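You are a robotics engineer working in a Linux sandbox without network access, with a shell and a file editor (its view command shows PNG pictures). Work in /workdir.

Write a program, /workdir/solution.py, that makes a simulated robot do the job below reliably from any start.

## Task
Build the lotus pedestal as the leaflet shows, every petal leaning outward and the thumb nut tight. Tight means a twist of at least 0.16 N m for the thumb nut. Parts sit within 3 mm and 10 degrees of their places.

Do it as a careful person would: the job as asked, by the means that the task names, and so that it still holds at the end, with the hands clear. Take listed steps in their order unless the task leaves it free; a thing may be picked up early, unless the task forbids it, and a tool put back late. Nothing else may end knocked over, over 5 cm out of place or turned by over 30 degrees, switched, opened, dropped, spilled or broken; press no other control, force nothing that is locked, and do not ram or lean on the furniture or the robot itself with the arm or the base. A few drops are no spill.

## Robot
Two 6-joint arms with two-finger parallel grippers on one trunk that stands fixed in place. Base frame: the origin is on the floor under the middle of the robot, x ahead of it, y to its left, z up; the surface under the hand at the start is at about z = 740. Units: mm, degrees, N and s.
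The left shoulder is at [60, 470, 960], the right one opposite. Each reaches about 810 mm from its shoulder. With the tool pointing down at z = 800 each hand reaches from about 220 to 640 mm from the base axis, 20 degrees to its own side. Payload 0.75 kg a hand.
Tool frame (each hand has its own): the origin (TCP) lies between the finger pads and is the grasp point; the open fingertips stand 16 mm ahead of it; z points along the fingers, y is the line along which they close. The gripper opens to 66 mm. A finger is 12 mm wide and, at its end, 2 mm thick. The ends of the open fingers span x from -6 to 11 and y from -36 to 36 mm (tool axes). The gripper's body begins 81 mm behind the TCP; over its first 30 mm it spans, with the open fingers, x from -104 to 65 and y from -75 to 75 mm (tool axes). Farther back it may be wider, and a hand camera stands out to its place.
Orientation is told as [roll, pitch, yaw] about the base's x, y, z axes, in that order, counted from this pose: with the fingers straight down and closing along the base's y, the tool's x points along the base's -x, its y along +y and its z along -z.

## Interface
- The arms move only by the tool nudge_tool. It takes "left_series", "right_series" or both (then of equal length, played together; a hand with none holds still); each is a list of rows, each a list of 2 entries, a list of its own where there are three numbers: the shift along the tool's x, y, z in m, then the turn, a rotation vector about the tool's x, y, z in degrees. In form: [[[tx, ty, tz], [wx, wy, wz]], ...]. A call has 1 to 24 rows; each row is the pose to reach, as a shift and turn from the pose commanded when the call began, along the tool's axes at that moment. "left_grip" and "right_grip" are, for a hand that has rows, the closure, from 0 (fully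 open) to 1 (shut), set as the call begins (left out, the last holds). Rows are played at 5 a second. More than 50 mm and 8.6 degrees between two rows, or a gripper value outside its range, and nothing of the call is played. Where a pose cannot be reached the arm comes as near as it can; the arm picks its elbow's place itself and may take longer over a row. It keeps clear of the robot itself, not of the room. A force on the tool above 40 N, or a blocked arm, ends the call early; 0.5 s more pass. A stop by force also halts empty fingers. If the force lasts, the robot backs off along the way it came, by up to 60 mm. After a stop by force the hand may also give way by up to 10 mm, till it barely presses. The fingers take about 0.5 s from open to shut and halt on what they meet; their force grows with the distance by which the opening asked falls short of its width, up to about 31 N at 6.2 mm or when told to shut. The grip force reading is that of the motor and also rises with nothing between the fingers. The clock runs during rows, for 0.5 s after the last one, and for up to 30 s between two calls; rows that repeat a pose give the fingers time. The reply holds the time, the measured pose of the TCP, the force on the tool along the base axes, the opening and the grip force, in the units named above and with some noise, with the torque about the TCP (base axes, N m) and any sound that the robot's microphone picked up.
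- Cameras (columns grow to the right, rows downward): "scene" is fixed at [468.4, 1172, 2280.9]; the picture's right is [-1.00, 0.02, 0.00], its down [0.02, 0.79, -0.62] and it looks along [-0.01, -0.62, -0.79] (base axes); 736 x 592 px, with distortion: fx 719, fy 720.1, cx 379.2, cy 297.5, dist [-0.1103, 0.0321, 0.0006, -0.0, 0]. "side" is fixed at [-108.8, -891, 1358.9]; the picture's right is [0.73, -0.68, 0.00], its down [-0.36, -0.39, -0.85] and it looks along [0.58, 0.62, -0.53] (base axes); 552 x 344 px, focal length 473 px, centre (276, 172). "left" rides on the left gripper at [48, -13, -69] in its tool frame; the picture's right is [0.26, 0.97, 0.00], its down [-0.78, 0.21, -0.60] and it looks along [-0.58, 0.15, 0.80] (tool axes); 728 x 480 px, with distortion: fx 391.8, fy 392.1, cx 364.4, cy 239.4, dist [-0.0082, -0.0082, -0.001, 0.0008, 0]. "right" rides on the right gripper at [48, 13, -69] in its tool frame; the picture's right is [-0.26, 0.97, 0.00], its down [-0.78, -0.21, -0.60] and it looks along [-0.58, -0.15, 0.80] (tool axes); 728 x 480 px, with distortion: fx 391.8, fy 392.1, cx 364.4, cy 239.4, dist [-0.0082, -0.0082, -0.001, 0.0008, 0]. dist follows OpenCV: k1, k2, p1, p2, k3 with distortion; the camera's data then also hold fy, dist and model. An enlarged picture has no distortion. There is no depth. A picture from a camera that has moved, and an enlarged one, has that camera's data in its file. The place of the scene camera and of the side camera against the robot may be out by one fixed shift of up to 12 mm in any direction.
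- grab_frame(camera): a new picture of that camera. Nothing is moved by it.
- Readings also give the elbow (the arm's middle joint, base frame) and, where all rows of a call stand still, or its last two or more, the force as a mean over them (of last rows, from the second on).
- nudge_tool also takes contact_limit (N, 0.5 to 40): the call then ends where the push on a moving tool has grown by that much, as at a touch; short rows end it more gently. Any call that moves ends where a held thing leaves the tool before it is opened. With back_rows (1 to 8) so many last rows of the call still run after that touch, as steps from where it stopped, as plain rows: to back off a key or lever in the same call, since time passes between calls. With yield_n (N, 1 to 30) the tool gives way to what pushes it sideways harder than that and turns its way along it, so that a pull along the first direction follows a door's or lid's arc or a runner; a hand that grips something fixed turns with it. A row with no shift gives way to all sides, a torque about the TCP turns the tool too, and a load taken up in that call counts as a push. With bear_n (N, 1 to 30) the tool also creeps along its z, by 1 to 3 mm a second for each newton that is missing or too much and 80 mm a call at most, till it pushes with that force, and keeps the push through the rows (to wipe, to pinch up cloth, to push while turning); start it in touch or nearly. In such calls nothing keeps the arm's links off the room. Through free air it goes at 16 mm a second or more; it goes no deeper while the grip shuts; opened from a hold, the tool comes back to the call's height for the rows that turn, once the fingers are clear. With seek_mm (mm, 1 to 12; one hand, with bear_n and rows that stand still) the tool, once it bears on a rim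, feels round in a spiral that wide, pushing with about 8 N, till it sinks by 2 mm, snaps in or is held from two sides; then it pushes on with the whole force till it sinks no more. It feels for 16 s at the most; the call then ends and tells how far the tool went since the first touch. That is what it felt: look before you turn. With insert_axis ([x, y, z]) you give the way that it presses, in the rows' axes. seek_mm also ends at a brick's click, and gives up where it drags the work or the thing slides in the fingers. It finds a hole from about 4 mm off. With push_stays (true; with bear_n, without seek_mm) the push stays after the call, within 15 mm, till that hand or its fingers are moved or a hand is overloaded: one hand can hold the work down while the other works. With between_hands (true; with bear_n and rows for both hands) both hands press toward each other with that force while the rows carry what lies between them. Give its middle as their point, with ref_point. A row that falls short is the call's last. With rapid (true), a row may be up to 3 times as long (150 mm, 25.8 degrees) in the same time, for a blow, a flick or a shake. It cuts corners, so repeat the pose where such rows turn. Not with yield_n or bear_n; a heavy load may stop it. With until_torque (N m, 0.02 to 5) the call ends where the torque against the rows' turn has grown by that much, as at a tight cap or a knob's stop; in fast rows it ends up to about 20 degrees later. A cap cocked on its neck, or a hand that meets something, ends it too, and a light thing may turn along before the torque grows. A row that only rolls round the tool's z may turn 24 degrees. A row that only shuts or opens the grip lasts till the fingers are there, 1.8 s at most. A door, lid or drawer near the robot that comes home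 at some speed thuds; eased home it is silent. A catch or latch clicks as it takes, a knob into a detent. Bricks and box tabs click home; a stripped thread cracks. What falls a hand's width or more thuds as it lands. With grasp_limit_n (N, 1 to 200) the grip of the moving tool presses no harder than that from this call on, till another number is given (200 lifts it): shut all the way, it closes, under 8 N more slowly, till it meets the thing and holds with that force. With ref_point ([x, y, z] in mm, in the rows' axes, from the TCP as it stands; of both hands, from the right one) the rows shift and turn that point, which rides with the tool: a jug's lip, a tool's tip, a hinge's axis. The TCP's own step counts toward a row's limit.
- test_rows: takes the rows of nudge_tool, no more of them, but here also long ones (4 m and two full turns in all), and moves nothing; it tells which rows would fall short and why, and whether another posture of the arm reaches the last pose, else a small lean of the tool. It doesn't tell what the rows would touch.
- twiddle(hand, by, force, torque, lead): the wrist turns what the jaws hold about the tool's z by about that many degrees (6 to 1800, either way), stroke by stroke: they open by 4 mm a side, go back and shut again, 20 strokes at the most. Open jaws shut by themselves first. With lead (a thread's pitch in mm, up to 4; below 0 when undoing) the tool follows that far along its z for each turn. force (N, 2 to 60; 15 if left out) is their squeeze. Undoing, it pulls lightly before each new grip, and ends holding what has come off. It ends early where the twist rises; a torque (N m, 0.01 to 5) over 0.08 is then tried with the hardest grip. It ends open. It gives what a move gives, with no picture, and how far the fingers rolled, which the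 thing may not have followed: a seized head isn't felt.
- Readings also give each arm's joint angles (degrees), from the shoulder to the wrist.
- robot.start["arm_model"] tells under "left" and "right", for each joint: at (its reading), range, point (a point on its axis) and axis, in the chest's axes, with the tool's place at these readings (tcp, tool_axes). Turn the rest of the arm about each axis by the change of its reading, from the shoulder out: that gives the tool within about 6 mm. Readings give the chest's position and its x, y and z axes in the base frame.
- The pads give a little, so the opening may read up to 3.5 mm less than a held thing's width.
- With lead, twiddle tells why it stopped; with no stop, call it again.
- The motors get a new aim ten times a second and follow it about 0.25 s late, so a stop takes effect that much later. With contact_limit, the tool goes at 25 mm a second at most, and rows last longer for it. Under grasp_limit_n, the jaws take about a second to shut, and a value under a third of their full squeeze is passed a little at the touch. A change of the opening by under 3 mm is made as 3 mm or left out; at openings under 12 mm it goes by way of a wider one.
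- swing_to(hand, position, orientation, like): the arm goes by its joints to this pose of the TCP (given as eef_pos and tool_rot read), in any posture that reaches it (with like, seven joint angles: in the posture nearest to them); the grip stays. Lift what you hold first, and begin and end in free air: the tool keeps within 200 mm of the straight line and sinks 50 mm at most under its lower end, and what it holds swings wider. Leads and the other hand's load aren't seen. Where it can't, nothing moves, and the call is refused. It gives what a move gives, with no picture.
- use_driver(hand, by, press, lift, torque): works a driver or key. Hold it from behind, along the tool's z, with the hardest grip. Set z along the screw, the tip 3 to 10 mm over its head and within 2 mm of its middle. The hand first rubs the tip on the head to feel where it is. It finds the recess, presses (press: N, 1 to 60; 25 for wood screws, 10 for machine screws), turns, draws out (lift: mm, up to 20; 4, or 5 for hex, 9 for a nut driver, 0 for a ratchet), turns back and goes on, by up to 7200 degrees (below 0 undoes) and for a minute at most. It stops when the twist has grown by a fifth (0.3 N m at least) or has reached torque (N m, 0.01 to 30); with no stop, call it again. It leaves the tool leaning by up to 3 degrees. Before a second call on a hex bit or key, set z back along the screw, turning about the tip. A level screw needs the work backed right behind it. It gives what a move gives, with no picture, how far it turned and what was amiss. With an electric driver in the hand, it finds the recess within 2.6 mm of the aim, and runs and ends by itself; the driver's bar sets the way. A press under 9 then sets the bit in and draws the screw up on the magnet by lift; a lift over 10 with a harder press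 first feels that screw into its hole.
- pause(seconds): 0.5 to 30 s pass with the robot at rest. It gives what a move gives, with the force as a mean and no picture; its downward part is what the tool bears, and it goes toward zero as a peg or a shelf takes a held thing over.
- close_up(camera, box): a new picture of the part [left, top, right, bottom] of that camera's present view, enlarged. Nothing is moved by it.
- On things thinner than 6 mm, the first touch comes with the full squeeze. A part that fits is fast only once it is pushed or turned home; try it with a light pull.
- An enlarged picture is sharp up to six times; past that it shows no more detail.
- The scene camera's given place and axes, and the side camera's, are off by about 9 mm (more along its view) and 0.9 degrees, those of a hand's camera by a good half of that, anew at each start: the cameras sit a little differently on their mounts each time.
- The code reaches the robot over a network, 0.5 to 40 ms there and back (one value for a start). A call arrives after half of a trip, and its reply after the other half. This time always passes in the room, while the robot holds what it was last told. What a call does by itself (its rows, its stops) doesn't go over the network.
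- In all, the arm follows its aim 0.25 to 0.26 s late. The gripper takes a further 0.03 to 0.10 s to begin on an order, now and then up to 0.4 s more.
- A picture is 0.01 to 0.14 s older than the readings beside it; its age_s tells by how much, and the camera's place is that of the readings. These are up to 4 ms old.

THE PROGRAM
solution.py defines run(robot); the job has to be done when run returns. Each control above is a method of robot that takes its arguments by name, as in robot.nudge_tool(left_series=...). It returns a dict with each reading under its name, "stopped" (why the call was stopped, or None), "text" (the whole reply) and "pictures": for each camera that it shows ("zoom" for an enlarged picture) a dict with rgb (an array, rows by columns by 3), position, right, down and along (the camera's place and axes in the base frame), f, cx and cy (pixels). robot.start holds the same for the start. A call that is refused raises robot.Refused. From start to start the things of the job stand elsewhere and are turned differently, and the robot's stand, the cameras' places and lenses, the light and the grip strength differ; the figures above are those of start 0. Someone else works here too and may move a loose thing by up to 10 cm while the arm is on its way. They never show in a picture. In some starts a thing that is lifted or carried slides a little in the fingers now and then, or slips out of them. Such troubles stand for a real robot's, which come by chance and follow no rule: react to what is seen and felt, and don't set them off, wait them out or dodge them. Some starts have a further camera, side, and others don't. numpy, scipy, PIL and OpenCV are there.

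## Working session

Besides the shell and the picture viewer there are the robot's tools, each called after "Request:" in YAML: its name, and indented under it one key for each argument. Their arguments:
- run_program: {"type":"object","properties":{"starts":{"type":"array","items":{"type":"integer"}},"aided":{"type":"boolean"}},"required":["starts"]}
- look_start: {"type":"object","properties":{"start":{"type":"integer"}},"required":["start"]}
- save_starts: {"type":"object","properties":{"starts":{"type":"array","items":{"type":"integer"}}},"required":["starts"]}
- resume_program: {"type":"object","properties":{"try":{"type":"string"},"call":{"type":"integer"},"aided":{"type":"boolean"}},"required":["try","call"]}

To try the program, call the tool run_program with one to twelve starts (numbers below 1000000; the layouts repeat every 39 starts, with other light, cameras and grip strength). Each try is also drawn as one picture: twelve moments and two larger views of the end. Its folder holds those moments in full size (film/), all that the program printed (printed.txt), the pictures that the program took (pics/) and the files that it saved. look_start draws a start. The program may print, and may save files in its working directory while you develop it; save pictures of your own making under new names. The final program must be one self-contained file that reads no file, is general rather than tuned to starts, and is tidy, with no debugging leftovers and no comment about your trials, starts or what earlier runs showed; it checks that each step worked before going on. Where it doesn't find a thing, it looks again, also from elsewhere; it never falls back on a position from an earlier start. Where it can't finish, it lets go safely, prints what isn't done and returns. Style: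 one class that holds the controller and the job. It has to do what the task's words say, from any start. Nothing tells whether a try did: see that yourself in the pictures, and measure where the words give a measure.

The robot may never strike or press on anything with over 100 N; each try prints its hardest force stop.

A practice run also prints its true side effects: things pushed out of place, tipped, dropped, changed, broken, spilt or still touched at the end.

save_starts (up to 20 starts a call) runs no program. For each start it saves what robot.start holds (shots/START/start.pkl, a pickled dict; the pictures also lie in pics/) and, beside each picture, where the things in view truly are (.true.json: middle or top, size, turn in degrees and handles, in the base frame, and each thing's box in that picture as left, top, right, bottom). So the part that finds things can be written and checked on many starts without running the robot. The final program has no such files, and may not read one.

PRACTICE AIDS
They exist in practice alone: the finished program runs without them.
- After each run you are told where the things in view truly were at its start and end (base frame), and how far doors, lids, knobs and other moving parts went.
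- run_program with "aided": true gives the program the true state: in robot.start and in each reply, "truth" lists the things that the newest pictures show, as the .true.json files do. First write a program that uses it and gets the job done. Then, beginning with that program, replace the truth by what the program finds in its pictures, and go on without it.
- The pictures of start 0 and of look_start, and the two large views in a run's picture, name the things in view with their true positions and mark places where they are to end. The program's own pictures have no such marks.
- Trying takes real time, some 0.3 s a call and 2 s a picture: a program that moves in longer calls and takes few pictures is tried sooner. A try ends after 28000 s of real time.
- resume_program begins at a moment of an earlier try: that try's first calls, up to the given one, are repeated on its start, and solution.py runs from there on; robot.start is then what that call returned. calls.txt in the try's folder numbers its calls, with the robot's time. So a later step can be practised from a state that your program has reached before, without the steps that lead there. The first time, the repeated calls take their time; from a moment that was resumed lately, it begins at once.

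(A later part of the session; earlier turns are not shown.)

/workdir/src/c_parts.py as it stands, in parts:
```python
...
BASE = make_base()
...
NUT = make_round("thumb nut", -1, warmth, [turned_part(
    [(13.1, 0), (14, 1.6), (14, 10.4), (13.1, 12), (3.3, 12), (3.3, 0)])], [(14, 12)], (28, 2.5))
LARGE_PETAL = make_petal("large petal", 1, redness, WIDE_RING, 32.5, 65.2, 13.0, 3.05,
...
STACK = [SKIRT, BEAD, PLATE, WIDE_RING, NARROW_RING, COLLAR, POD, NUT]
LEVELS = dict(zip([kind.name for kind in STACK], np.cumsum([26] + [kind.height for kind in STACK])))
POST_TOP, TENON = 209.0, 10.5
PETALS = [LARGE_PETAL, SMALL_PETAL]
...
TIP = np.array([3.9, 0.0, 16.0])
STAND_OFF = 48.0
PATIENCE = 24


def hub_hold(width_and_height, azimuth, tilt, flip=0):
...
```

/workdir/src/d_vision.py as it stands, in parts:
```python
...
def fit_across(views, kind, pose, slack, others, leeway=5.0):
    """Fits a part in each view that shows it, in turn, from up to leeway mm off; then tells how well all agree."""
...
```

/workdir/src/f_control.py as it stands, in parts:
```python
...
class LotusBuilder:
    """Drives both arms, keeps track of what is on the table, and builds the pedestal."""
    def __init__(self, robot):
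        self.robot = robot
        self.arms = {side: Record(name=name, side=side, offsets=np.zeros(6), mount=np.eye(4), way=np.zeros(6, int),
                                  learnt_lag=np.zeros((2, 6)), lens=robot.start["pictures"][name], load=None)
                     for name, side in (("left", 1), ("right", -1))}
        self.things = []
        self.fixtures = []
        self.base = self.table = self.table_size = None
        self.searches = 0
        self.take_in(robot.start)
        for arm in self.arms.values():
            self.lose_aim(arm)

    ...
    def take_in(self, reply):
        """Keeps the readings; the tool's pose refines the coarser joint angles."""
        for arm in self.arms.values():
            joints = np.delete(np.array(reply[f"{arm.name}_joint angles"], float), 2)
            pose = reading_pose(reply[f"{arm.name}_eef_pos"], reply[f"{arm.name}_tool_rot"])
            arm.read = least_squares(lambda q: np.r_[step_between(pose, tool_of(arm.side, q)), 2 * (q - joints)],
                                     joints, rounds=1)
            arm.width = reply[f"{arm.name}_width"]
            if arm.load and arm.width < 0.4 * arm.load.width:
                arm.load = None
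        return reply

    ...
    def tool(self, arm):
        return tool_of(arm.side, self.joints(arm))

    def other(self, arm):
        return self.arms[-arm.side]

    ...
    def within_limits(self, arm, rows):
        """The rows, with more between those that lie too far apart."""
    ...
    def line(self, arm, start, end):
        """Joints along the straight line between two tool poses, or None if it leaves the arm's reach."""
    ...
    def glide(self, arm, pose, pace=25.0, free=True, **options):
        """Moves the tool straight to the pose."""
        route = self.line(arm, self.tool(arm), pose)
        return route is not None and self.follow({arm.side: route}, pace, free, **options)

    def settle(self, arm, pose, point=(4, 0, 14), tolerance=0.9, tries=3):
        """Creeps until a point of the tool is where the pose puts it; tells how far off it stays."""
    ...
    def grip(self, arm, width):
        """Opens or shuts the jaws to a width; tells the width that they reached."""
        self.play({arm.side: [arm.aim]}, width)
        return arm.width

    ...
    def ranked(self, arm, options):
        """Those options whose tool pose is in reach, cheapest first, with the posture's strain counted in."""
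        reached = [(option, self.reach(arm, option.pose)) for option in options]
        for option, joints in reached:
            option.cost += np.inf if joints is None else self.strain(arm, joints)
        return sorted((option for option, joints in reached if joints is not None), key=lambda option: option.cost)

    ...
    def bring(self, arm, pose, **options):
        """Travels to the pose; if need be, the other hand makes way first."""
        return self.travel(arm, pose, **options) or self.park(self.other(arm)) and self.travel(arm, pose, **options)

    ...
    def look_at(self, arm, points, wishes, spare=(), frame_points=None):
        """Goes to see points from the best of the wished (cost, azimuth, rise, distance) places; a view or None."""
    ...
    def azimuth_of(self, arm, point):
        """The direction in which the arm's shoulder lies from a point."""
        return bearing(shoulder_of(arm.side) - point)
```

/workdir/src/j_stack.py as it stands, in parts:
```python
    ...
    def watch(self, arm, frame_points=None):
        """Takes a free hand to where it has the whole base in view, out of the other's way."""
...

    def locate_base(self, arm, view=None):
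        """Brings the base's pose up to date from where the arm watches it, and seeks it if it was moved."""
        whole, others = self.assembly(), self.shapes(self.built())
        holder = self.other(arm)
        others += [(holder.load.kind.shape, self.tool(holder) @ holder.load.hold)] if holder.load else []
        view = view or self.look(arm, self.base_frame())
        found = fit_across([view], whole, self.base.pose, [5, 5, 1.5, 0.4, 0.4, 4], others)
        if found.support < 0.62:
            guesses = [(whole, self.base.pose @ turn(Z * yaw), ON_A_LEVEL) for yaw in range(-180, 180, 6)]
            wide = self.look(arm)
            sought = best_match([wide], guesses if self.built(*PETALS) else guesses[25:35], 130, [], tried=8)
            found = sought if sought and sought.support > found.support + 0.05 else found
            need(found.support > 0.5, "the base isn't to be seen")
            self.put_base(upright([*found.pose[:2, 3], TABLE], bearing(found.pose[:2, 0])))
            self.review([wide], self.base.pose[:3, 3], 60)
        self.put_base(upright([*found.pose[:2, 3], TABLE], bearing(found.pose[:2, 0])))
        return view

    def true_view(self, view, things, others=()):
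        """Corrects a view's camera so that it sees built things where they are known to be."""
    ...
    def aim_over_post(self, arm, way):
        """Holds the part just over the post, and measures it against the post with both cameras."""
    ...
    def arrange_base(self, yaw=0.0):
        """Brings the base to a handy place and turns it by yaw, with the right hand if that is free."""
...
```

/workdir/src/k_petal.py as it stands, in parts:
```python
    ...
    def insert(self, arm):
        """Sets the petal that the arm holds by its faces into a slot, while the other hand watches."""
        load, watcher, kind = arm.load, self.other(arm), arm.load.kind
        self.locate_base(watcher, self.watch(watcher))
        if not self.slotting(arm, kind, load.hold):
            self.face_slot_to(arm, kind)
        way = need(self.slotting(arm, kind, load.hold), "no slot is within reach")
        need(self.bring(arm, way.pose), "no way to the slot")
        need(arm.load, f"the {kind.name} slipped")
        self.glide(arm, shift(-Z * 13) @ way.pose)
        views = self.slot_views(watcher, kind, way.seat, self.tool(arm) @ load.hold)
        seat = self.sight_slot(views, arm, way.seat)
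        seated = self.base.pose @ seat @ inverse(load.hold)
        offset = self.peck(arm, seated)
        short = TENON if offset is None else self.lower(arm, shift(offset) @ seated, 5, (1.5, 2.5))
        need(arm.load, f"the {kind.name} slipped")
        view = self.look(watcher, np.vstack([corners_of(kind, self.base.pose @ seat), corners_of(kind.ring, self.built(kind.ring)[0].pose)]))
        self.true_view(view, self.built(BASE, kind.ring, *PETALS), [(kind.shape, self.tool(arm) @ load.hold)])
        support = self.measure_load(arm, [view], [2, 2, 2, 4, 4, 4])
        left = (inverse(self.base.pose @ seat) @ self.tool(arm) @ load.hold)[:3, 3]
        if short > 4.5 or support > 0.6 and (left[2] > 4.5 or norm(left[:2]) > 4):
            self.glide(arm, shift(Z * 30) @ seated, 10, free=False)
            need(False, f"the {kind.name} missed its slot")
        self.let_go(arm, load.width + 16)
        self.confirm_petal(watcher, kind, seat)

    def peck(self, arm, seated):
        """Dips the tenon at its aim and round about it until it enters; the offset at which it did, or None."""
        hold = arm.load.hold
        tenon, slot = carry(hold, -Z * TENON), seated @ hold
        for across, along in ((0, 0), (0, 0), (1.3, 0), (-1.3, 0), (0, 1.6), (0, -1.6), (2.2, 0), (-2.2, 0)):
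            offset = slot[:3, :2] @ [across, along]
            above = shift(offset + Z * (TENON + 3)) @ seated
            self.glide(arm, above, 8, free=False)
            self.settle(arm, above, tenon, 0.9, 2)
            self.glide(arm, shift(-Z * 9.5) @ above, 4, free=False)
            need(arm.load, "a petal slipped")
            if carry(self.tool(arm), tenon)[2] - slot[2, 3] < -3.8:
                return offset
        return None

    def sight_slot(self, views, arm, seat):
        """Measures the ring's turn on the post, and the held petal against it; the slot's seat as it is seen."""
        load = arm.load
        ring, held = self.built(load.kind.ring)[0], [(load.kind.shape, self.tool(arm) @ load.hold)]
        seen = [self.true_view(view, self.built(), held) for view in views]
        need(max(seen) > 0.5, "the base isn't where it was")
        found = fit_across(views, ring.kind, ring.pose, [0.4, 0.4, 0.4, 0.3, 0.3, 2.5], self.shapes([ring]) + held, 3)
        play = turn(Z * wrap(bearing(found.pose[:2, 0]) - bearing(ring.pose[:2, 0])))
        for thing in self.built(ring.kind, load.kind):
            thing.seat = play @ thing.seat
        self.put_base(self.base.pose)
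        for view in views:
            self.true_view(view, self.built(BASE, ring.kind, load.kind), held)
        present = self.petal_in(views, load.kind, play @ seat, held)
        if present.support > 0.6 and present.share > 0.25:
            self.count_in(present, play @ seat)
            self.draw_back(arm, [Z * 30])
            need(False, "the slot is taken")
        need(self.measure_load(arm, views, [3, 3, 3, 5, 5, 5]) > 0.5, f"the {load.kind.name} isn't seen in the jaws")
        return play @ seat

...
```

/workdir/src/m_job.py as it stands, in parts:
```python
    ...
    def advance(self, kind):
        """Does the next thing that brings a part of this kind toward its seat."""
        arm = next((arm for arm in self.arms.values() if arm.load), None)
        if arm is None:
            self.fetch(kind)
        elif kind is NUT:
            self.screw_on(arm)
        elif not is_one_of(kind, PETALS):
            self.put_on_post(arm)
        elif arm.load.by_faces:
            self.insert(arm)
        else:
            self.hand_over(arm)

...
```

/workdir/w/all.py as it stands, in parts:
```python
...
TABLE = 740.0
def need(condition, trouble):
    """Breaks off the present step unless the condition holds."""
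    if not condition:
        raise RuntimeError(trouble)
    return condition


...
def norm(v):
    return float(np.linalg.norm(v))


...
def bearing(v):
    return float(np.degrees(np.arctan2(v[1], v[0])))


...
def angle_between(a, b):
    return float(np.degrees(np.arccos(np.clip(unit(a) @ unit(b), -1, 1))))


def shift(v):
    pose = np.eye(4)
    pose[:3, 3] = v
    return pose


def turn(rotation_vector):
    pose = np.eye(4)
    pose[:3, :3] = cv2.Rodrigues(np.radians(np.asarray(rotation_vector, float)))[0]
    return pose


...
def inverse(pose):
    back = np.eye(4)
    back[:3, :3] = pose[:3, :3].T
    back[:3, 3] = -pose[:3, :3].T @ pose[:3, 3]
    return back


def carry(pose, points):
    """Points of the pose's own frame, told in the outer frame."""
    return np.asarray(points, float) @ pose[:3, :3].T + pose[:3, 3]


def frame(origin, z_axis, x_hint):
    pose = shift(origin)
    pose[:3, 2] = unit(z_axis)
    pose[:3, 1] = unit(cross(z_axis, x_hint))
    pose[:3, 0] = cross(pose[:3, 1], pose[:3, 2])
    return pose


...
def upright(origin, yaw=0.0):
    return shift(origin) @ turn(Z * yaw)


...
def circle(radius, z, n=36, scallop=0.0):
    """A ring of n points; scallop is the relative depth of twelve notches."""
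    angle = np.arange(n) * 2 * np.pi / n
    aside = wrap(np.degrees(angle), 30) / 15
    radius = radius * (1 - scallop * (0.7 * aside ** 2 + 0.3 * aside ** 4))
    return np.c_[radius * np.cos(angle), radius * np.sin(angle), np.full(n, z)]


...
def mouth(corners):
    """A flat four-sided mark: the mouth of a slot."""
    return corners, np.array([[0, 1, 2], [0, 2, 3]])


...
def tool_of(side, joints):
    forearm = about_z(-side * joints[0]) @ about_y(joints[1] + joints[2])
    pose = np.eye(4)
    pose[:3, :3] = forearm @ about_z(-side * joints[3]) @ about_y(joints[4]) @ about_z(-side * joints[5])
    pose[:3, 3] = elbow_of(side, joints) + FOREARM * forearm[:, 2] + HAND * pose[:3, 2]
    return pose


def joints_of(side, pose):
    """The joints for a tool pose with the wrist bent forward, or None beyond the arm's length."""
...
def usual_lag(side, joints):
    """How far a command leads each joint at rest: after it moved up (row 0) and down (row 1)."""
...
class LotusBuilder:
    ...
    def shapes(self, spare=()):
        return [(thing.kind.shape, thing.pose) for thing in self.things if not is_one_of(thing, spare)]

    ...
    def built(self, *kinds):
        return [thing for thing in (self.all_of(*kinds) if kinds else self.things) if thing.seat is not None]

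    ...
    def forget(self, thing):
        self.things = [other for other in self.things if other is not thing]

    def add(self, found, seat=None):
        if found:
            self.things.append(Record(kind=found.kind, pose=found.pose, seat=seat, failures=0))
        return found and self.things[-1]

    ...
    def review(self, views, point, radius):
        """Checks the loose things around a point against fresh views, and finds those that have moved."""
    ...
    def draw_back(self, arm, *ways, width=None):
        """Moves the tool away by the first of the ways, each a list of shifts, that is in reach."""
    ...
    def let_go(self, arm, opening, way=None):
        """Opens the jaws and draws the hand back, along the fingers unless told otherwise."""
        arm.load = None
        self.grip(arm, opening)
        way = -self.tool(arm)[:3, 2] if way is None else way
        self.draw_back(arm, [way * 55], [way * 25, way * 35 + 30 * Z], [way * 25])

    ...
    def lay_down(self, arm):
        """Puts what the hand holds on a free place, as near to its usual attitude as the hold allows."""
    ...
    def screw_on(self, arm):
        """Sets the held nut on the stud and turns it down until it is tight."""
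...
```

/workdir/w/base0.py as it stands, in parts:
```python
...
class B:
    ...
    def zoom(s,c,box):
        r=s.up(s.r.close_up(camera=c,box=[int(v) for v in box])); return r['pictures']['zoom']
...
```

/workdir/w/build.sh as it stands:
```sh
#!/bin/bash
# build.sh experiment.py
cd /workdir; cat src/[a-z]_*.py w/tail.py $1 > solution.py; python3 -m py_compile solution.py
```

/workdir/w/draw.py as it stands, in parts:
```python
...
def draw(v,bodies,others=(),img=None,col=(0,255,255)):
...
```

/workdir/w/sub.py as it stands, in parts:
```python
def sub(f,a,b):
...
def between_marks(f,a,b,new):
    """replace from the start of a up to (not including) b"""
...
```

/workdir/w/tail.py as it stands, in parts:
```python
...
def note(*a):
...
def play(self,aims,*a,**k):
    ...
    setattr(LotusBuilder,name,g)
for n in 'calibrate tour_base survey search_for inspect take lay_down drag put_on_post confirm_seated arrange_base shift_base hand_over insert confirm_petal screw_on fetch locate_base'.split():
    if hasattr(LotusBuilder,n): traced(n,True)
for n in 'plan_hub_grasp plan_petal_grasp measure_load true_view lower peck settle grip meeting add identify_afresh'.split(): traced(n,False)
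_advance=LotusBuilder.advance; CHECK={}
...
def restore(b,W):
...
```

```bash
cd /workdir && cat > src/l_nut.py <<'EOF'

    # ------------------------------------------------------------ the thumb nut

    def set_on_stud(self, arm):
        """Lowers the held nut over the stud's tip and gives it a first turn."""
        load, watcher = arm.load, self.other(arm)
        if angle_between(load.hold[:3, 2], -Z) > 8 or norm(load.hold[:2, 3]) > 4.5:
            return self.lay_down(arm)
        self.locate_base(watcher, self.watch(watcher))
        seats = [upright(Z * POST_TOP, yaw) for yaw in range(0, 360, 15)]
        ways = self.ranked(arm, [Record(cost=0.0, seat=seat, pose=shift(Z * 16) @ self.base.pose @ seat @ inverse(load.hold))
                                 for seat in seats])
        if not ways:
            self.lay_down(arm)
            return self.arrange_base()
        self.aim_over_post(arm, ways[0])
        if self.peck(arm, self.base.pose @ ways[0].seat @ inverse(load.hold), np.zeros(3), 3.2) is None:
            self.draw_back(arm, [Z * 25])
            need(False, "the thumb nut doesn't go over the stud")
        self.float_at(arm, shift(-Z * 2) @ self.tool(arm))
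        self.roll(arm, STROKE)
        arm.load = None
        self.grip(arm, 40)
        self.add(Record(kind=NUT, pose=self.base.pose @ shift(Z * (POST_TOP - 6))), shift(Z * (POST_TOP - 6)))

    def wrist(self, arm):
        """The hand's angle about its own axis; it grows in the sense that tightens."""
        return -arm.side * arm.read[5]

    def roll(self, arm, angle, width=None, **options):
        """Commands the hand to that angle about its own axis, after giving the jaws time to open to a width."""
        goal = np.r_[arm.aim[:5], -arm.side * angle]
        rows = np.linspace(arm.aim, goal, 2 + int(abs(goal[5] - arm.aim[5]) / 23))[1:]
        return self.play({arm.side: [arm.aim] * (0 if width is None else 3) + list(rows)}, width, **options)

    def float_at(self, arm, pose):
        """Commands a pose without leading the joints' friction, since a rolling hand shakes the joints loose."""
        goal = need(self.line(arm, self.tool(arm), pose), "the stud is out of reach")[-1] - arm.offsets
        aim = goal + (usual_lag(arm.side, goal) + arm.learnt_lag).mean(0) + arm.trim
        self.play({arm.side: self.within_limits(arm, [np.r_[aim[:5], arm.aim[5]]])})

    def sight_nut(self, watcher):
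        """Measures where the base stands and how far down the stud the nut is."""
        nut = self.built(NUT)[0]
        self.forget(nut)
        view = self.locate_base(watcher, review=False)
        self.true_view(view, self.built())
        fits = [fit_across([view], NUT, self.base.pose @ shift(Z * height), [1, 1, 3, 1, 1, 1], self.shapes())
                for height in np.arange(LEVELS[NUT.name], POST_TOP - 2, 4)]
        found = max(fits, key=lambda match: match.support)
        need(found.support > 0.45 or found.share < 0.15, "the thumb nut isn't on the stud")
        seat = shift(Z * (found.pose[2, 3] - TABLE)) if found.support > 0.55 else nut.seat
        return self.add(Record(kind=NUT, pose=self.base.pose @ seat), seat)

    def straddle(self, arm, nut):
        """Brings the open, upright hand round the nut, wound back for a stroke."""
        place = nut.pose[:3, 3] + Z * (TIP[2] + 3.5)
        joints = need(joints_of(arm.side, frame(place, -Z, X)) is not None, "the stud is out of reach") and joints_of(arm.side, frame(place, -Z, X))
        pose = tool_of(arm.side, np.r_[joints[:5], arm.side * STROKE + arm.offsets[5]])
        if norm((self.tool(arm) - pose)[:2, 3]) > 5 or abs(self.tool(arm)[2, 3] - place[2]) > 8:
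            if norm(self.tool(arm)[:3, 3] - place) < 90:
                self.draw_back(arm, [Z * 40], [Z * 28], width=56)
            need(self.bring(arm, shift(Z * 26) @ pose, width=56), "no way to the thumb nut")
            self.settle(arm, shift(Z * 26) @ pose, TIP * Z, 1.2)
            self.glide(arm, pose, 12, free=False)
            self.settle(arm, pose, TIP * Z, 1.2, 2)
        else:
            arm.trim = np.clip(arm.trim + 0.3 * (joints - self.joints(arm)), -0.8, 0.8)
        self.float_at(arm, shift(-Z * 1.5) @ pose)

    def turn_nut(self, arm):
        """Turns the nut down the stud stroke by stroke, and tightens it."""
        watcher = self.other(arm)
        toward = self.azimuth_of(watcher, self.base.pose[:3, 3])
        wishes = [(abs(aside) / 60 + rise / 40, toward + aside, rise, 330) for aside in range(-60, 61, 20) for rise in (15, 25, 35)]
        need(self.look_at(watcher, carry(self.base.pose, circle(15, 160, 6)), wishes, self.built()), "can't get a look at the nut")
        for _ in range(20):
            if self.wrist(arm) > 5 - STROKE and norm(self.tool(arm)[:2, 3] - self.base.pose[:2, 3]) < 10:
                self.roll(arm, -STROKE, 40)
            nut = self.sight_nut(watcher)
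            self.straddle(arm, nut)
            left = nut.seat[2, 3] - LEVELS[NUT.name]
            if self.grip(arm, 25 if left > 1.0 else 0) < 25.5:
                self.let_go(arm, 56)
            elif left > 1.0:
                self.roll(arm, STROKE, until_torque=0.2)
            else:
                self.wind_up(arm)
                if self.twist >= TIGHT:
                    return self.let_go(arm, 50)
        need(False, "the thumb nut doesn't get tight")

    def wind_up(self, arm):
        """Bears down on the gripped nut and turns it gently, until the stroke ends or the twist is enough."""
        self.float_at(arm, shift(-Z * 12) @ self.tool(arm))
        lead = 8.0
        while self.wrist(arm) + lead < STROKE and self.twist < TIGHT:
            before = self.wrist(arm)
            self.roll(arm, before + lead)
            self.twist = arm.moment
            lead += 2 * (self.wrist(arm) < before + 1.5)
EOF
cat > /tmp/e.py <<'EOF'
exec(open('/workdir/w/sub.py').read())
sub('src/f_control.py','''learnt_lag=np.zeros((2, 6)), lens=robot.start["pictures"][name], load=None)''','''learnt_lag=np.zeros((2, 6)), trim=np.zeros(6), load=None,
                                  lens=robot.start["pictures"][name])''')
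sub('src/f_control.py','''        self.searches = 0
''','''        self.searches, self.twist = 0, 0.0
''')
sub('src/f_control.py','''            arm.width = reply[f"{arm.name}_width"]
''','''            arm.width, arm.moment = reply[f"{arm.name}_width"], reply[f"{arm.name}_moment"][2]
''')
sub('src/j_stack.py','def locate_base(self, arm, view=None):','def locate_base(self, arm, view=None, review=True):')
sub('src/j_stack.py','''            self.review([wide], self.base.pose[:3, 3], 60)
''','''            if review:
                self.review([wide], self.base.pose[:3, 3], 60)
''')
sub('src/c_parts.py','PATIENCE = 24','PATIENCE = 24\nSTROKE = 155.0\nTIGHT = 0.26')
sub('src/k_petal.py','''        offset = self.peck(arm, seated)
''','''        offset = self.peck(arm, shift(Z * TENON) @ seated, -Z * TENON, 3.8)
''')
between_marks('src/k_petal.py','    def peck(','    def sight_slot(','''    def peck(self, arm, entry, tip, depth):
        """Dips the held part's tip at a mouth and round about it; the offset at which it sank that deep, or None.

        With the tool at entry, the tip is in the mouth.
        """
        tip, axes = carry(arm.load.hold, tip), (entry @ arm.load.hold)[:3, :2]
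        for step in ((0, 0), (0, 0), (1.3, 0), (-1.3, 0), (0, 1.6), (0, -1.6), (2.2, 0), (-2.2, 0)):
            above = shift(axes @ step + Z * 3) @ entry
            self.glide(arm, above, 8, free=False)
            self.settle(arm, above, tip, 0.9, 2)
            self.glide(arm, shift(-Z * 9.5) @ above, 4, free=False)
            need(arm.load, "a part slipped from the jaws")
            if (carry(entry, tip) - carry(self.tool(arm), tip))[2] > depth:
                return axes @ step
        return None

''')
sub('src/m_job.py','self.screw_on(arm)','self.set_on_stud(arm)')
sub('w/tail.py','screw_on fetch','set_on_stud turn_nut straddle wind_up fetch')
sub('w/tail.py',"add identify_afresh'","add identify_afresh sight_nut'")
EOF
cat w/sub.py; python3 /tmp/e.py
cat > w/x5.py <<'EOF'
_roll=LotusBuilder.roll
def roll(self,arm,angle,*a,**k):
    ok=_roll(self,arm,angle,*a,**k); r=SPY.last
    note('roll',angle,ok,'q6',arm.read[5],'lag',arm.aim-arm.read,'M',r['right_moment'][2],'Fz',r['right_ft_force'][2],'w',arm.width,r['right_grip_force'],'tcp',self.tool(arm)[:3,3],'yaw',bearing(self.base.pose[:2,0]))
    return ok
LotusBuilder.roll=roll
def experiment(b):
    restore(b,pickle.load(open('/workdir/runs/018_start4/views.pkl','rb'))['checks'][345])
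    R,L=b.arms[-1],b.arms[1]
    b.float_at(R,shift(-Z*2)@b.tool(R)); b.roll(R,STROKE); R.load=None; b.grip(R,40)
    b.add(Record(kind=NUT,pose=b.base.pose@shift(Z*203)),shift(Z*203))
    def wind_up(self,arm):
        self.float_at(arm, shift(-Z * 12) @ self.tool(arm))
        lead=8.0; n=0
        while self.wrist(arm)+lead<STROKE and n<60:
            before=self.wrist(arm); self.roll(arm,before+lead); n+=1
            lead+=3*(self.wrist(arm)<before+2.5)
            if abs(arm.moment)>0.1: self.locate_base(L,review=False)
            if lead>30 or n==60: self.twist=1; return
    LotusBuilder.wind_up=wind_up
    b.turn_nut(R)
    b.sight_nut(L)
EOF
bash w/build.sh w/x5.py
```

```text
def sub(f,a,b):
    f='/workdir/'+f; s=open(f).read(); assert s.count(a)==1,(f,a,s.count(a)); open(f,'w').write(s.replace(a,b))
def between_marks(f,a,b,new):
    """replace from the start of a up to (not including) b"""
    f='/workdir/'+f; s=open(f).read(); assert s.count(a)==1,(f,a,s.count(a)); i=s.index(a); j=s.index(b,i+1) if b else len(s); open(f,'w').write(s[:i]+new+s[j:])
```

Request:
resume_program:
  try: "runs/018_start4"
  call: 345
  aided: true

```text
start 4: the program ran to its end; ended at 610 s after 70 calls; force stops 0; side effects: none; picture: runs/022_start4/film.png
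truly, at the start (base frame, mm): pedestal base middle [450.0, 10.0, 844.0], turned -60.0 degrees; petal skirt middle [413.0, 210.0, 755.0], turned -124.0 degrees; ribbed bead middle [373.0, 356.0, 751.0], turned -19.0 degrees; flower plate middle [471.0, -170.0, 748.0], turned -93.0 degrees; wide petal ring middle [468.0, -303.0, 754.0], turned -74.0 degrees; narrow petal ring middle [425.0, 523.0, 753.0], turned -67.0 degrees; stamen collar middle [367.0, -148.0, 746.0], turned -98.0 degrees; seed pod middle [438.0, -423.0, 757.0], turned 137.0 degrees; large petal middle [499.0, 398.0, 746.0], turned 27.0 degrees; large petal middle [542.0, 534.0, 746.0], turned 180.0 degrees; large petal middle [574.0, 274.0, 781.0], turned 180.0 degrees; large petal middle [634.0, 522.0, 746.0], turned 165.0 degrees; large petal middle [711.0, 415.0, 746.0], turned -100.0 degrees; large petal middle [711.0, 288.0, 746.0], turned 44.0 degrees; small petal middle [350.0, -279.0, 746.0], turned -8.0 degrees; small petal middle [700.0, -306.0, 746.0], turned -105.0 degrees
truly, at the end (base frame, mm): pedestal base middle [352.0, 16.0, 844.0], turned 44.0 degrees; petal skirt middle [352.0, 17.0, 781.0], turned -76.0 degrees; flower plate middle [352.0, 16.0, 826.0], turned -34.0 degrees; wide petal ring middle [352.0, 17.0, 849.0], turned -16.0 degrees; narrow petal ring middle [352.0, 17.0, 876.0], turned -76.0 degrees; stamen collar middle [352.0, 17.0, 895.0], turned -30.0 degrees; seed pod middle [352.0, 16.0, 917.0], turned -120.0 degrees; large petal middle [499.0, 398.0, 746.0], turned 27.0 degrees; large petal middle [542.0, 534.0, 746.0], turned 180.0 degrees; large petal middle [574.0, 274.0, 781.0], turned 180.0 degrees; large petal middle [634.0, 522.0, 746.0], turned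 165.0 degrees; large petal middle [711.0, 415.0, 746.0], turned -100.0 degrees; large petal middle [711.0, 288.0, 746.0], turned 44.0 degrees; small petal middle [350.0, -279.0, 746.0], turned -8.0 degrees; small petal middle [700.0, -306.0, 746.0], turned -105.0 degrees; small petal middle [347.0, -327.0, 746.0], turned 103.0 degrees
gave up: no way to the thumb nut
built 8 calls 69 sim 609.9 real 289 cpu 8
```

```bash
cd /workdir && grep -v "true_view\|grip right\|settle right\|locate_base\| add \|straddle\|roll -155" runs/022_start4/log.txt | sed 's/ True//; s/lag \[.* \([-0-9.]*\)\] M/lag \1 M/' | cut -c1-130 | head -100
```

```text
[2 499s] roll 155.00 q6 154.01 lag 1.0 M 0.01 Fz 0.30 w 26.50 32.80 tcp [382.2 -25.6 960.7] yaw 61.31
[3 500s] > turn_nut right
[7 506s]  sight_nut left -> thumb nut@[382.6 -26.7 941.9]
[10 511s]  roll 155.00 q6 154.19 lag 0.8 M 0.07 Fz -0.40 w 26.80 12.40 tcp [383.0 -26.8 952.5] yaw 60.40
[12 515s]  sight_nut left -> thumb nut@[382.3 -27.3 941.0]
[15 520s]  roll 155.00 q6 154.12 lag 0.9 M -0.01 Fz -8.10 w 26.80 12.20 tcp [382.4 -27.4 957.2] yaw 51.17
[18 524s]  sight_nut left -> thumb nut@[381.7 -26.6 940.5]
[21 530s]  roll 155.00 q6 154.32 lag 0.7 M -0.02 Fz -0.90 w 27.00 12.90 tcp [382.7 -27.1 958.5] yaw 29.56
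[24 534s]  sight_nut left -> thumb nut@[382.2 -27.0 940.2]
[27 540s]  roll 155.00 q6 154.21 lag 0.8 M 0.04 Fz 0.00 w 27.20 12.70 tcp [382.9 -26.9 959.9] yaw 55.31
[30 544s]  sight_nut left -> thumb nut@[383.5 -27.1 939.5]
[33 550s]  roll 155.00 q6 154.10 lag 0.9 M 0.02 Fz 0.00 w 27.40 12.10 tcp [383.9 -28.1 959.6] yaw 26.11
[35 554s]  sight_nut left -> thumb nut@[384.7 -27.7 938.8]
[38 560s]  roll 155.00 q6 154.11 lag 0.9 M 0.06 Fz -0.70 w 27.00 11.90 tcp [386.8 -28.1 961.4] yaw 16.57
[40 564s]  sight_nut left -> thumb nut@[387.0 -29.2 937.8]
[43 569s]  roll 155.00 q6 154.09 lag 0.9 M 0.05 Fz -0.90 w 26.80 12.10 tcp [387.2 -30.5 958.3] yaw 5.70
[45 574s]  sight_nut left -> thumb nut@[387.6 -29.6 937.8]
[48 579s]  roll 155.00 q6 153.70 lag 1.3 M 0.15 Fz 0.20 w 27.50 14.20 tcp [387.2 -28.9 959.7] yaw 2.18
[51 583s]  sight_nut left -> thumb nut@[386.8 -29.4 937.1]
[54 588s]  STOPPED nudge_tool stopped in row 7 (right hand): the held thing left the tool; the commanded pose is now the measured 
[54 588s]  roll 155.00 False q6 -8.80 lag 0.0 M 0.19 Fz -0.50 w 22.70 23.80 tcp [385.6 -29.5 955.9] yaw -15.97
[57 591s]  sight_nut left -> thumb nut@[366.8 -18.7 936.9]
[64 602s]  STOPPED nudge_tool stopped in row 10 (right hand): the held thing left the tool; the commanded pose is now the measured
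[64 602s]  roll 155.00 False q6 43.11 lag 0.0 M 0.09 Fz -0.10 w 25.40 0.80 tcp [361.9 -17.5 953.8] yaw -36.19
[67 605s]  sight_nut left -> thumb nut@[351.1 16.6 935.8]
```

```bash
cd /workdir && ls runs/022_start4/pics | tail -12; ls runs/021_start4/pics | tail -4; python3 - <<'EOF'
import cv2,glob,numpy as np
a=[sorted(glob.glob('/workdir/runs/021_start4/pics/*zoom.png'))[k] for k in (0,7,-2)]+[sorted(glob.glob('/workdir/runs/022_start4/pics/*zoom.png'))[-1]]
ims=[cv2.imread(f) for f in a]; print(a)
cv2.imwrite('/tmp/m.png',np.vstack([np.hstack(ims[:2]),np.hstack(ims[2:])]))
EOF
```

```text
439_zoom.json
439_zoom.png
440_left.json
440_left.png
445_zoom.json
445_zoom.png
446_left.json
446_left.png
455_zoom.json
455_zoom.png
456_left.json
456_left.png
517_zoom.json
517_zoom.png
518_left.json
518_left.png
['/workdir/runs/021_start4/pics/392_zoom.png', '/workdir/runs/021_start4/pics/429_zoom.png', '/workdir/runs/021_start4/pics/515_zoom.png', '/workdir/runs/022_start4/pics/455_zoom.png']
```

View /tmp/m.png

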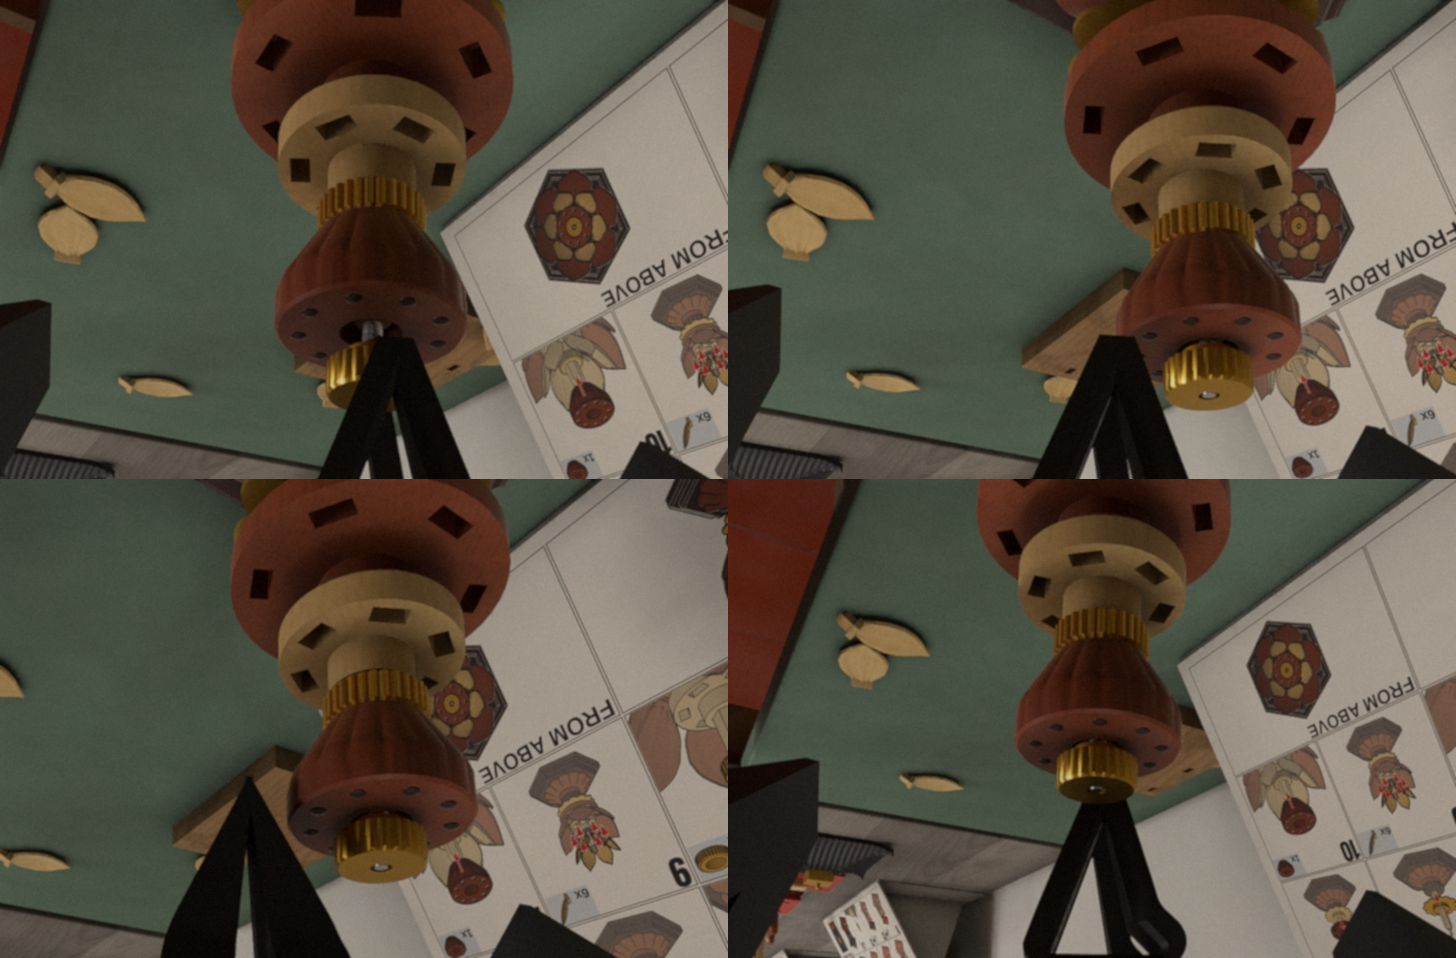

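```bash
cd /workdir && python3 - <<'EOF'
import cv2,glob,numpy as np
def crop(f,x,y,r=70):
    im=cv2.imread(f); c=im[max(y-r,0):y+r,x-r:x+r]; c=cv2.resize(c,None,fx=3.4,fy=3.4,interpolation=cv2.INTER_CUBIC)
    return cv2.flip((255*(c/255.)**0.6).astype(np.uint8),-1)
ims=[crop('/workdir/runs/021_start4/pics/429_zoom.png',478,360),crop('/workdir/runs/022_start4/pics/455_zoom.png',368,275),crop(glob.glob('/workdir/runs/019_start4/pics/391_zoom.png')[0],375,280)]
cv2.imwrite('/tmp/m.png',np.hstack(ims))
EOF
grep -l "nut" shots/*/pics/*.true.json | head -3; grep -h -A8 '"thumb nut\|lotus nut' shots/*/pics/*.true.json | head -20
```

```text
(no output)
```

View /tmp/m.png

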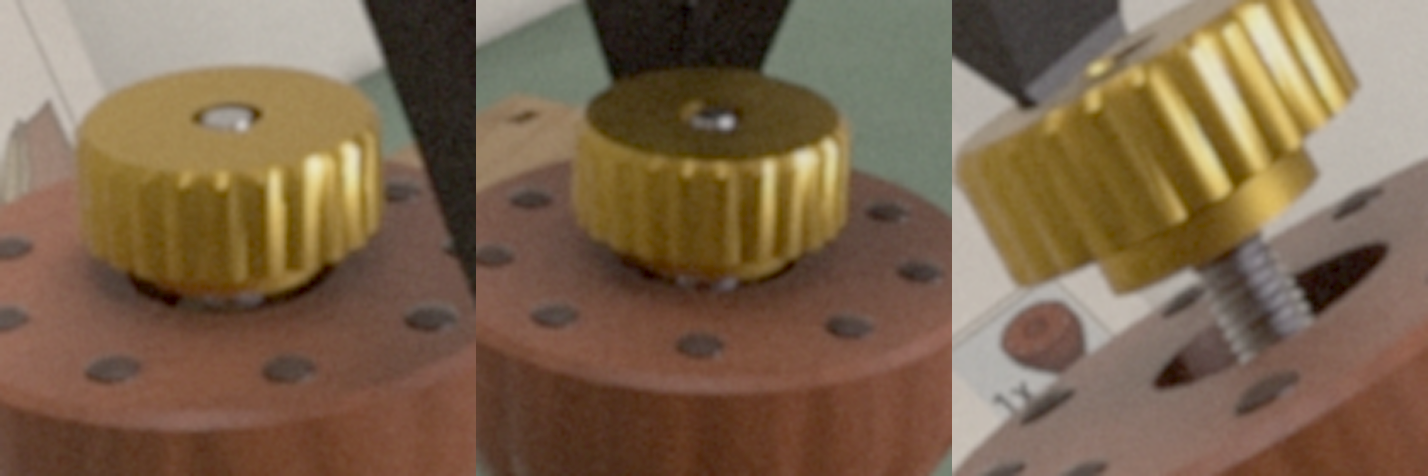

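```bash
cd /workdir && cat > /tmp/e.py <<'EOF'
exec(open('/workdir/w/sub.py').read())
sub('src/c_parts.py','''    [(13.1, 0), (14, 1.6), (14, 10.4), (13.1, 12), (3.3, 12), (3.3, 0)])], [(14, 12)], (28, 2.5))''','''    [(8.9, 0), (8.9, 4), (13.1, 4), (14, 5.6), (14, 14.4), (13.1, 16), (3.3, 16), (3.3, 0)])],
    [(9, 4), (14, 16)], (28, 6))''')
between_marks('src/l_nut.py','        if self.peck(',None,'''        entry = self.base.pose @ ways[0].seat @ inverse(load.hold)
        offset = self.peck(arm, entry, np.zeros(3), 3.6)
        if offset is None:
            self.draw_back(arm, [Z * 25])
            need(False, "the thumb nut doesn't go over the stud")
        self.glide(arm, shift(offset - Z * 11) @ entry, 4, free=False)
        self.roll(arm, shift(-Z * 3) @ self.tool(arm), min(self.wrist(arm) + 120, STROKE))
        arm.load = None
        self.grip(arm, 42)
        self.add(Record(kind=NUT, pose=self.base.pose @ shift(Z * (POST_TOP - 10))), shift(Z * (POST_TOP - 10)))

    def wrist(self, arm):
        """The hand's angle about its own axis; it grows in the sense that tightens."""
        return -arm.side * arm.read[5]

    def roll(self, arm, pose, angle, width=None, **options):
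        """Holds the tool at the pose and commands it to that angle about its own axis.

        A rolling hand shakes the other joints loose, so their friction isn't led. With open jaws, it learns their sag.
        """
        goal = need(self.line(arm, self.tool(arm), pose), "the stud is out of reach")[-1] - arm.offsets
        aim = np.r_[(goal + (usual_lag(arm.side, goal) + arm.learnt_lag).mean(0) + arm.trim)[:5], arm.aim[5]]
        rows = self.within_limits(arm, [aim] * (1 if width is None else 3))
        rows += list(np.linspace(aim, np.r_[aim[:5], -arm.side * angle], 2 + int(abs(arm.side * angle + aim[5]) / 23))[1:])
        done = self.play({arm.side: rows}, width, **options)
        if done and width:
            arm.trim = np.clip(arm.trim + 0.3 * (goal - arm.read), -0.6, 0.6)
        return done

    def sight_nut(self, watcher):
        """Measures where the base stands and how far down the stud the nut is."""
        nut = self.built(NUT)[0]
        view = self.locate_base(watcher)
        self.true_view(view, self.built(BASE, *STACK[:-1], *PETALS))
        fits = [fit_across([view], NUT, self.base.pose @ shift(Z * height), [1, 1, 3, 1, 1, 1], self.shapes([nut]))
                for height in np.arange(LEVELS[NUT.name], POST_TOP - 2, 4)]
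        found = max(fits, key=lambda match: match.support)
        if found.support < 0.4 and found.share > 0.15:
            self.forget(nut)
            need(False, "the thumb nut isn't on the stud")
        if found.support > 0.55:
            nut.seat = shift(Z * (found.pose[2, 3] - TABLE))
            nut.pose = self.base.pose @ nut.seat
        return nut

    def straddle(self, arm, nut):
        """Brings the open, upright hand round the nut, wound back for a stroke; the tool's pose there."""
        place = nut.pose[:3, 3] + Z * (TIP[2] + NUT.grip[1] + 0.5)
        joints = joints_of(arm.side, frame(place, -Z, X))
        need(joints is not None, "the stud is out of reach")
        pose = tool_of(arm.side, np.r_[joints[:5], arm.side * STROKE + arm.offsets[5]])
        if norm(self.tool(arm)[:2, 3] - place[:2]) > 5 or abs(self.tool(arm)[2, 3] - place[2]) > 8:
            if norm(self.tool(arm)[:3, 3] - place) < 90:
                self.draw_back(arm, [Z * 40], [Z * 28], width=56)
            need(self.bring(arm, shift(Z * 28) @ pose, width=56), "no way to the thumb nut")
            self.settle(arm, shift(Z * 28) @ pose, TIP * Z, 1.2)
            self.glide(arm, pose, 12, free=False)
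        elif self.wrist(arm) > 10 - STROKE:
            self.roll(arm, tool_of(arm.side, np.r_[joints[:5], self.joints(arm)[5]]), -STROKE, 42)
        self.settle(arm, pose, TIP * Z, 2.2, 2)
        return pose

    def turn_nut(self, arm):
        """Turns the nut down the stud stroke by stroke, and tightens it."""
        watcher = self.other(arm)
        toward = self.azimuth_of(watcher, self.base.pose[:3, 3])
        wishes = [(abs(aside) / 60 + rise / 40, toward + aside, rise, 330)
                  for aside in range(-60, 61, 20) for rise in (15, 25, 35)]
        need(self.look_at(watcher, carry(self.base.pose, circle(15, 160, 6)), wishes, self.built()),
             "can't get a look at the thumb nut")
        for _ in range(16):
            pose = self.straddle(arm, self.sight_nut(watcher))
            if abs(self.grip(arm, 0) - NUT.grip[0] + 1.5) < 2:
                self.stroke(arm, pose)
            self.grip(arm, 42)
            if self.twist >= TIGHT:
                return self.let_go(arm, 56)
        need(False, "the thumb nut doesn't get tight")

    def stroke(self, arm, pose):
        """Turns the gripped nut briskly while it runs free, then by degrees, bearing down so that the base stays."""
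        def bearing_down(depth):
            return shift(-Z * depth) @ tool_of(arm.side, np.r_[joints_of(arm.side, pose)[:5], self.joints(arm)[5]])

        while self.wrist(arm) < STROKE - 25 and self.twist < TIGHT:
            if self.roll(arm, bearing_down(4), STROKE - 20, until_torque=0.09) and arm.moment < 0.1:
                return
            lead, free = 5.0, 0
            while free < 3 and self.twist < TIGHT and self.wrist(arm) + lead < STROKE + 12:
                before = self.wrist(arm)
                self.roll(arm, bearing_down(16), before + lead)
                self.twist, free = arm.moment, (free + 1) * (arm.moment < 0.08)
                lead += 1.5 * (self.wrist(arm) < before + 2)
''')
sub('src/j_stack.py','def locate_base(self, arm, view=None, review=True):','def locate_base(self, arm, view=None):')
sub('src/j_stack.py','''            if review:
                self.review([wide], self.base.pose[:3, 3], 60)
''','''            self.review([wide], self.base.pose[:3, 3], 60)
''')
sub('w/tail.py','straddle wind_up','straddle stroke')
EOF
python3 /tmp/e.py
cat > w/x5.py <<'EOF'
_roll=LotusBuilder.roll
def roll(self,arm,pose,angle,*a,**k):
    ok=_roll(self,arm,pose,angle,*a,**k); r=SPY.last
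    note('roll',angle,ok,'q6',arm.read[5],'lag',arm.aim-arm.read,'M',r['right_moment'][2],'Fz',r['right_ft_force'][2],'w',arm.width,'err',(self.tool(arm)-pose)[:3,3],'yaw',bearing(self.base.pose[:2,0]))
    if arm.moment>0.12: self.locate_base(self.other(arm))
    return ok
LotusBuilder.roll=roll
TIGHT=0.7
def experiment(b):
    restore(b,pickle.load(open('/workdir/runs/018_start4/views.pkl','rb'))['checks'][345])
    R,L=b.arms[-1],b.arms[1]
    b.roll(R,shift(-Z*3)@b.tool(R),120); R.load=None; b.grip(R,42)
    b.add(Record(kind=NUT,pose=b.base.pose@shift(Z*199)),shift(Z*199))
    _s=LotusBuilder.stroke
    def stroke(self,arm,pose):
        n=SPY.n; _s(self,arm,pose)
        if SPY.n>n+25: self.twist=1
    LotusBuilder.stroke=stroke
    b.turn_nut(R)
    b.sight_nut(L)
EOF
bash w/build.sh w/x5.py
```

```text
(no output)
```

Request:
resume_program:
  try: "runs/018_start4"
  call: 345
  aided: true

```text
start 4: the program ran to its end; ended at 634 s after 106 calls; force stops 0; side effects: none; picture: runs/023_start4/film.png
truly, at the start (base frame, mm): pedestal base middle [450.0, 10.0, 844.0], turned -60.0 degrees; petal skirt middle [413.0, 210.0, 755.0], turned -124.0 degrees; ribbed bead middle [373.0, 356.0, 751.0], turned -19.0 degrees; flower plate middle [471.0, -170.0, 748.0], turned -93.0 degrees; wide petal ring middle [468.0, -303.0, 754.0], turned -74.0 degrees; narrow petal ring middle [425.0, 523.0, 753.0], turned -67.0 degrees; stamen collar middle [367.0, -148.0, 746.0], turned -98.0 degrees; seed pod middle [438.0, -423.0, 757.0], turned 137.0 degrees; large petal middle [499.0, 398.0, 746.0], turned 27.0 degrees; large petal middle [542.0, 534.0, 746.0], turned 180.0 degrees; large petal middle [574.0, 274.0, 781.0], turned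 180.0 degrees; large petal middle [634.0, 522.0, 746.0], turned 165.0 degrees; large petal middle [711.0, 415.0, 746.0], turned -100.0 degrees; large petal middle [711.0, 288.0, 746.0], turned 44.0 degrees; small petal middle [350.0, -279.0, 746.0], turned -8.0 degrees; small petal middle [700.0, -306.0, 746.0], turned -105.0 degrees
truly, at the end (base frame, mm): pedestal base middle [387.0, 0.0, 844.0], turned 66.0 degrees; petal skirt middle [387.0, 0.0, 781.0], turned -55.0 degrees; flower plate middle [388.0, -1.0, 826.0], turned -12.0 degrees; wide petal ring middle [387.0, 0.0, 849.0], turned 5.0 degrees; narrow petal ring middle [387.0, 0.0, 876.0], turned -54.0 degrees; stamen collar middle [387.0, 0.0, 895.0], turned 6.0 degrees; seed pod middle [387.0, 0.0, 917.0], turned -85.0 degrees; large petal middle [499.0, 398.0, 746.0], turned 27.0 degrees; large petal middle [542.0, 534.0, 746.0], turned 180.0 degrees; large petal middle [574.0, 274.0, 781.0], turned 180.0 degrees; large petal middle [634.0, 522.0, 746.0], turned 165.0 degrees; large petal middle [711.0, 415.0, 746.0], turned -100.0 degrees; large petal middle [711.0, 288.0, 746.0], turned 44.0 degrees; small petal middle [350.0, -279.0, 746.0], turned -8.0 degrees; small petal middle [700.0, -306.0, 746.0], turned -105.0 degrees; small petal middle [347.0, -327.0, 746.0], turned 103.0 degrees
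gave up: the stud is out of reach
built 8 calls 105 sim 634.1 real 376 cpu 8
```

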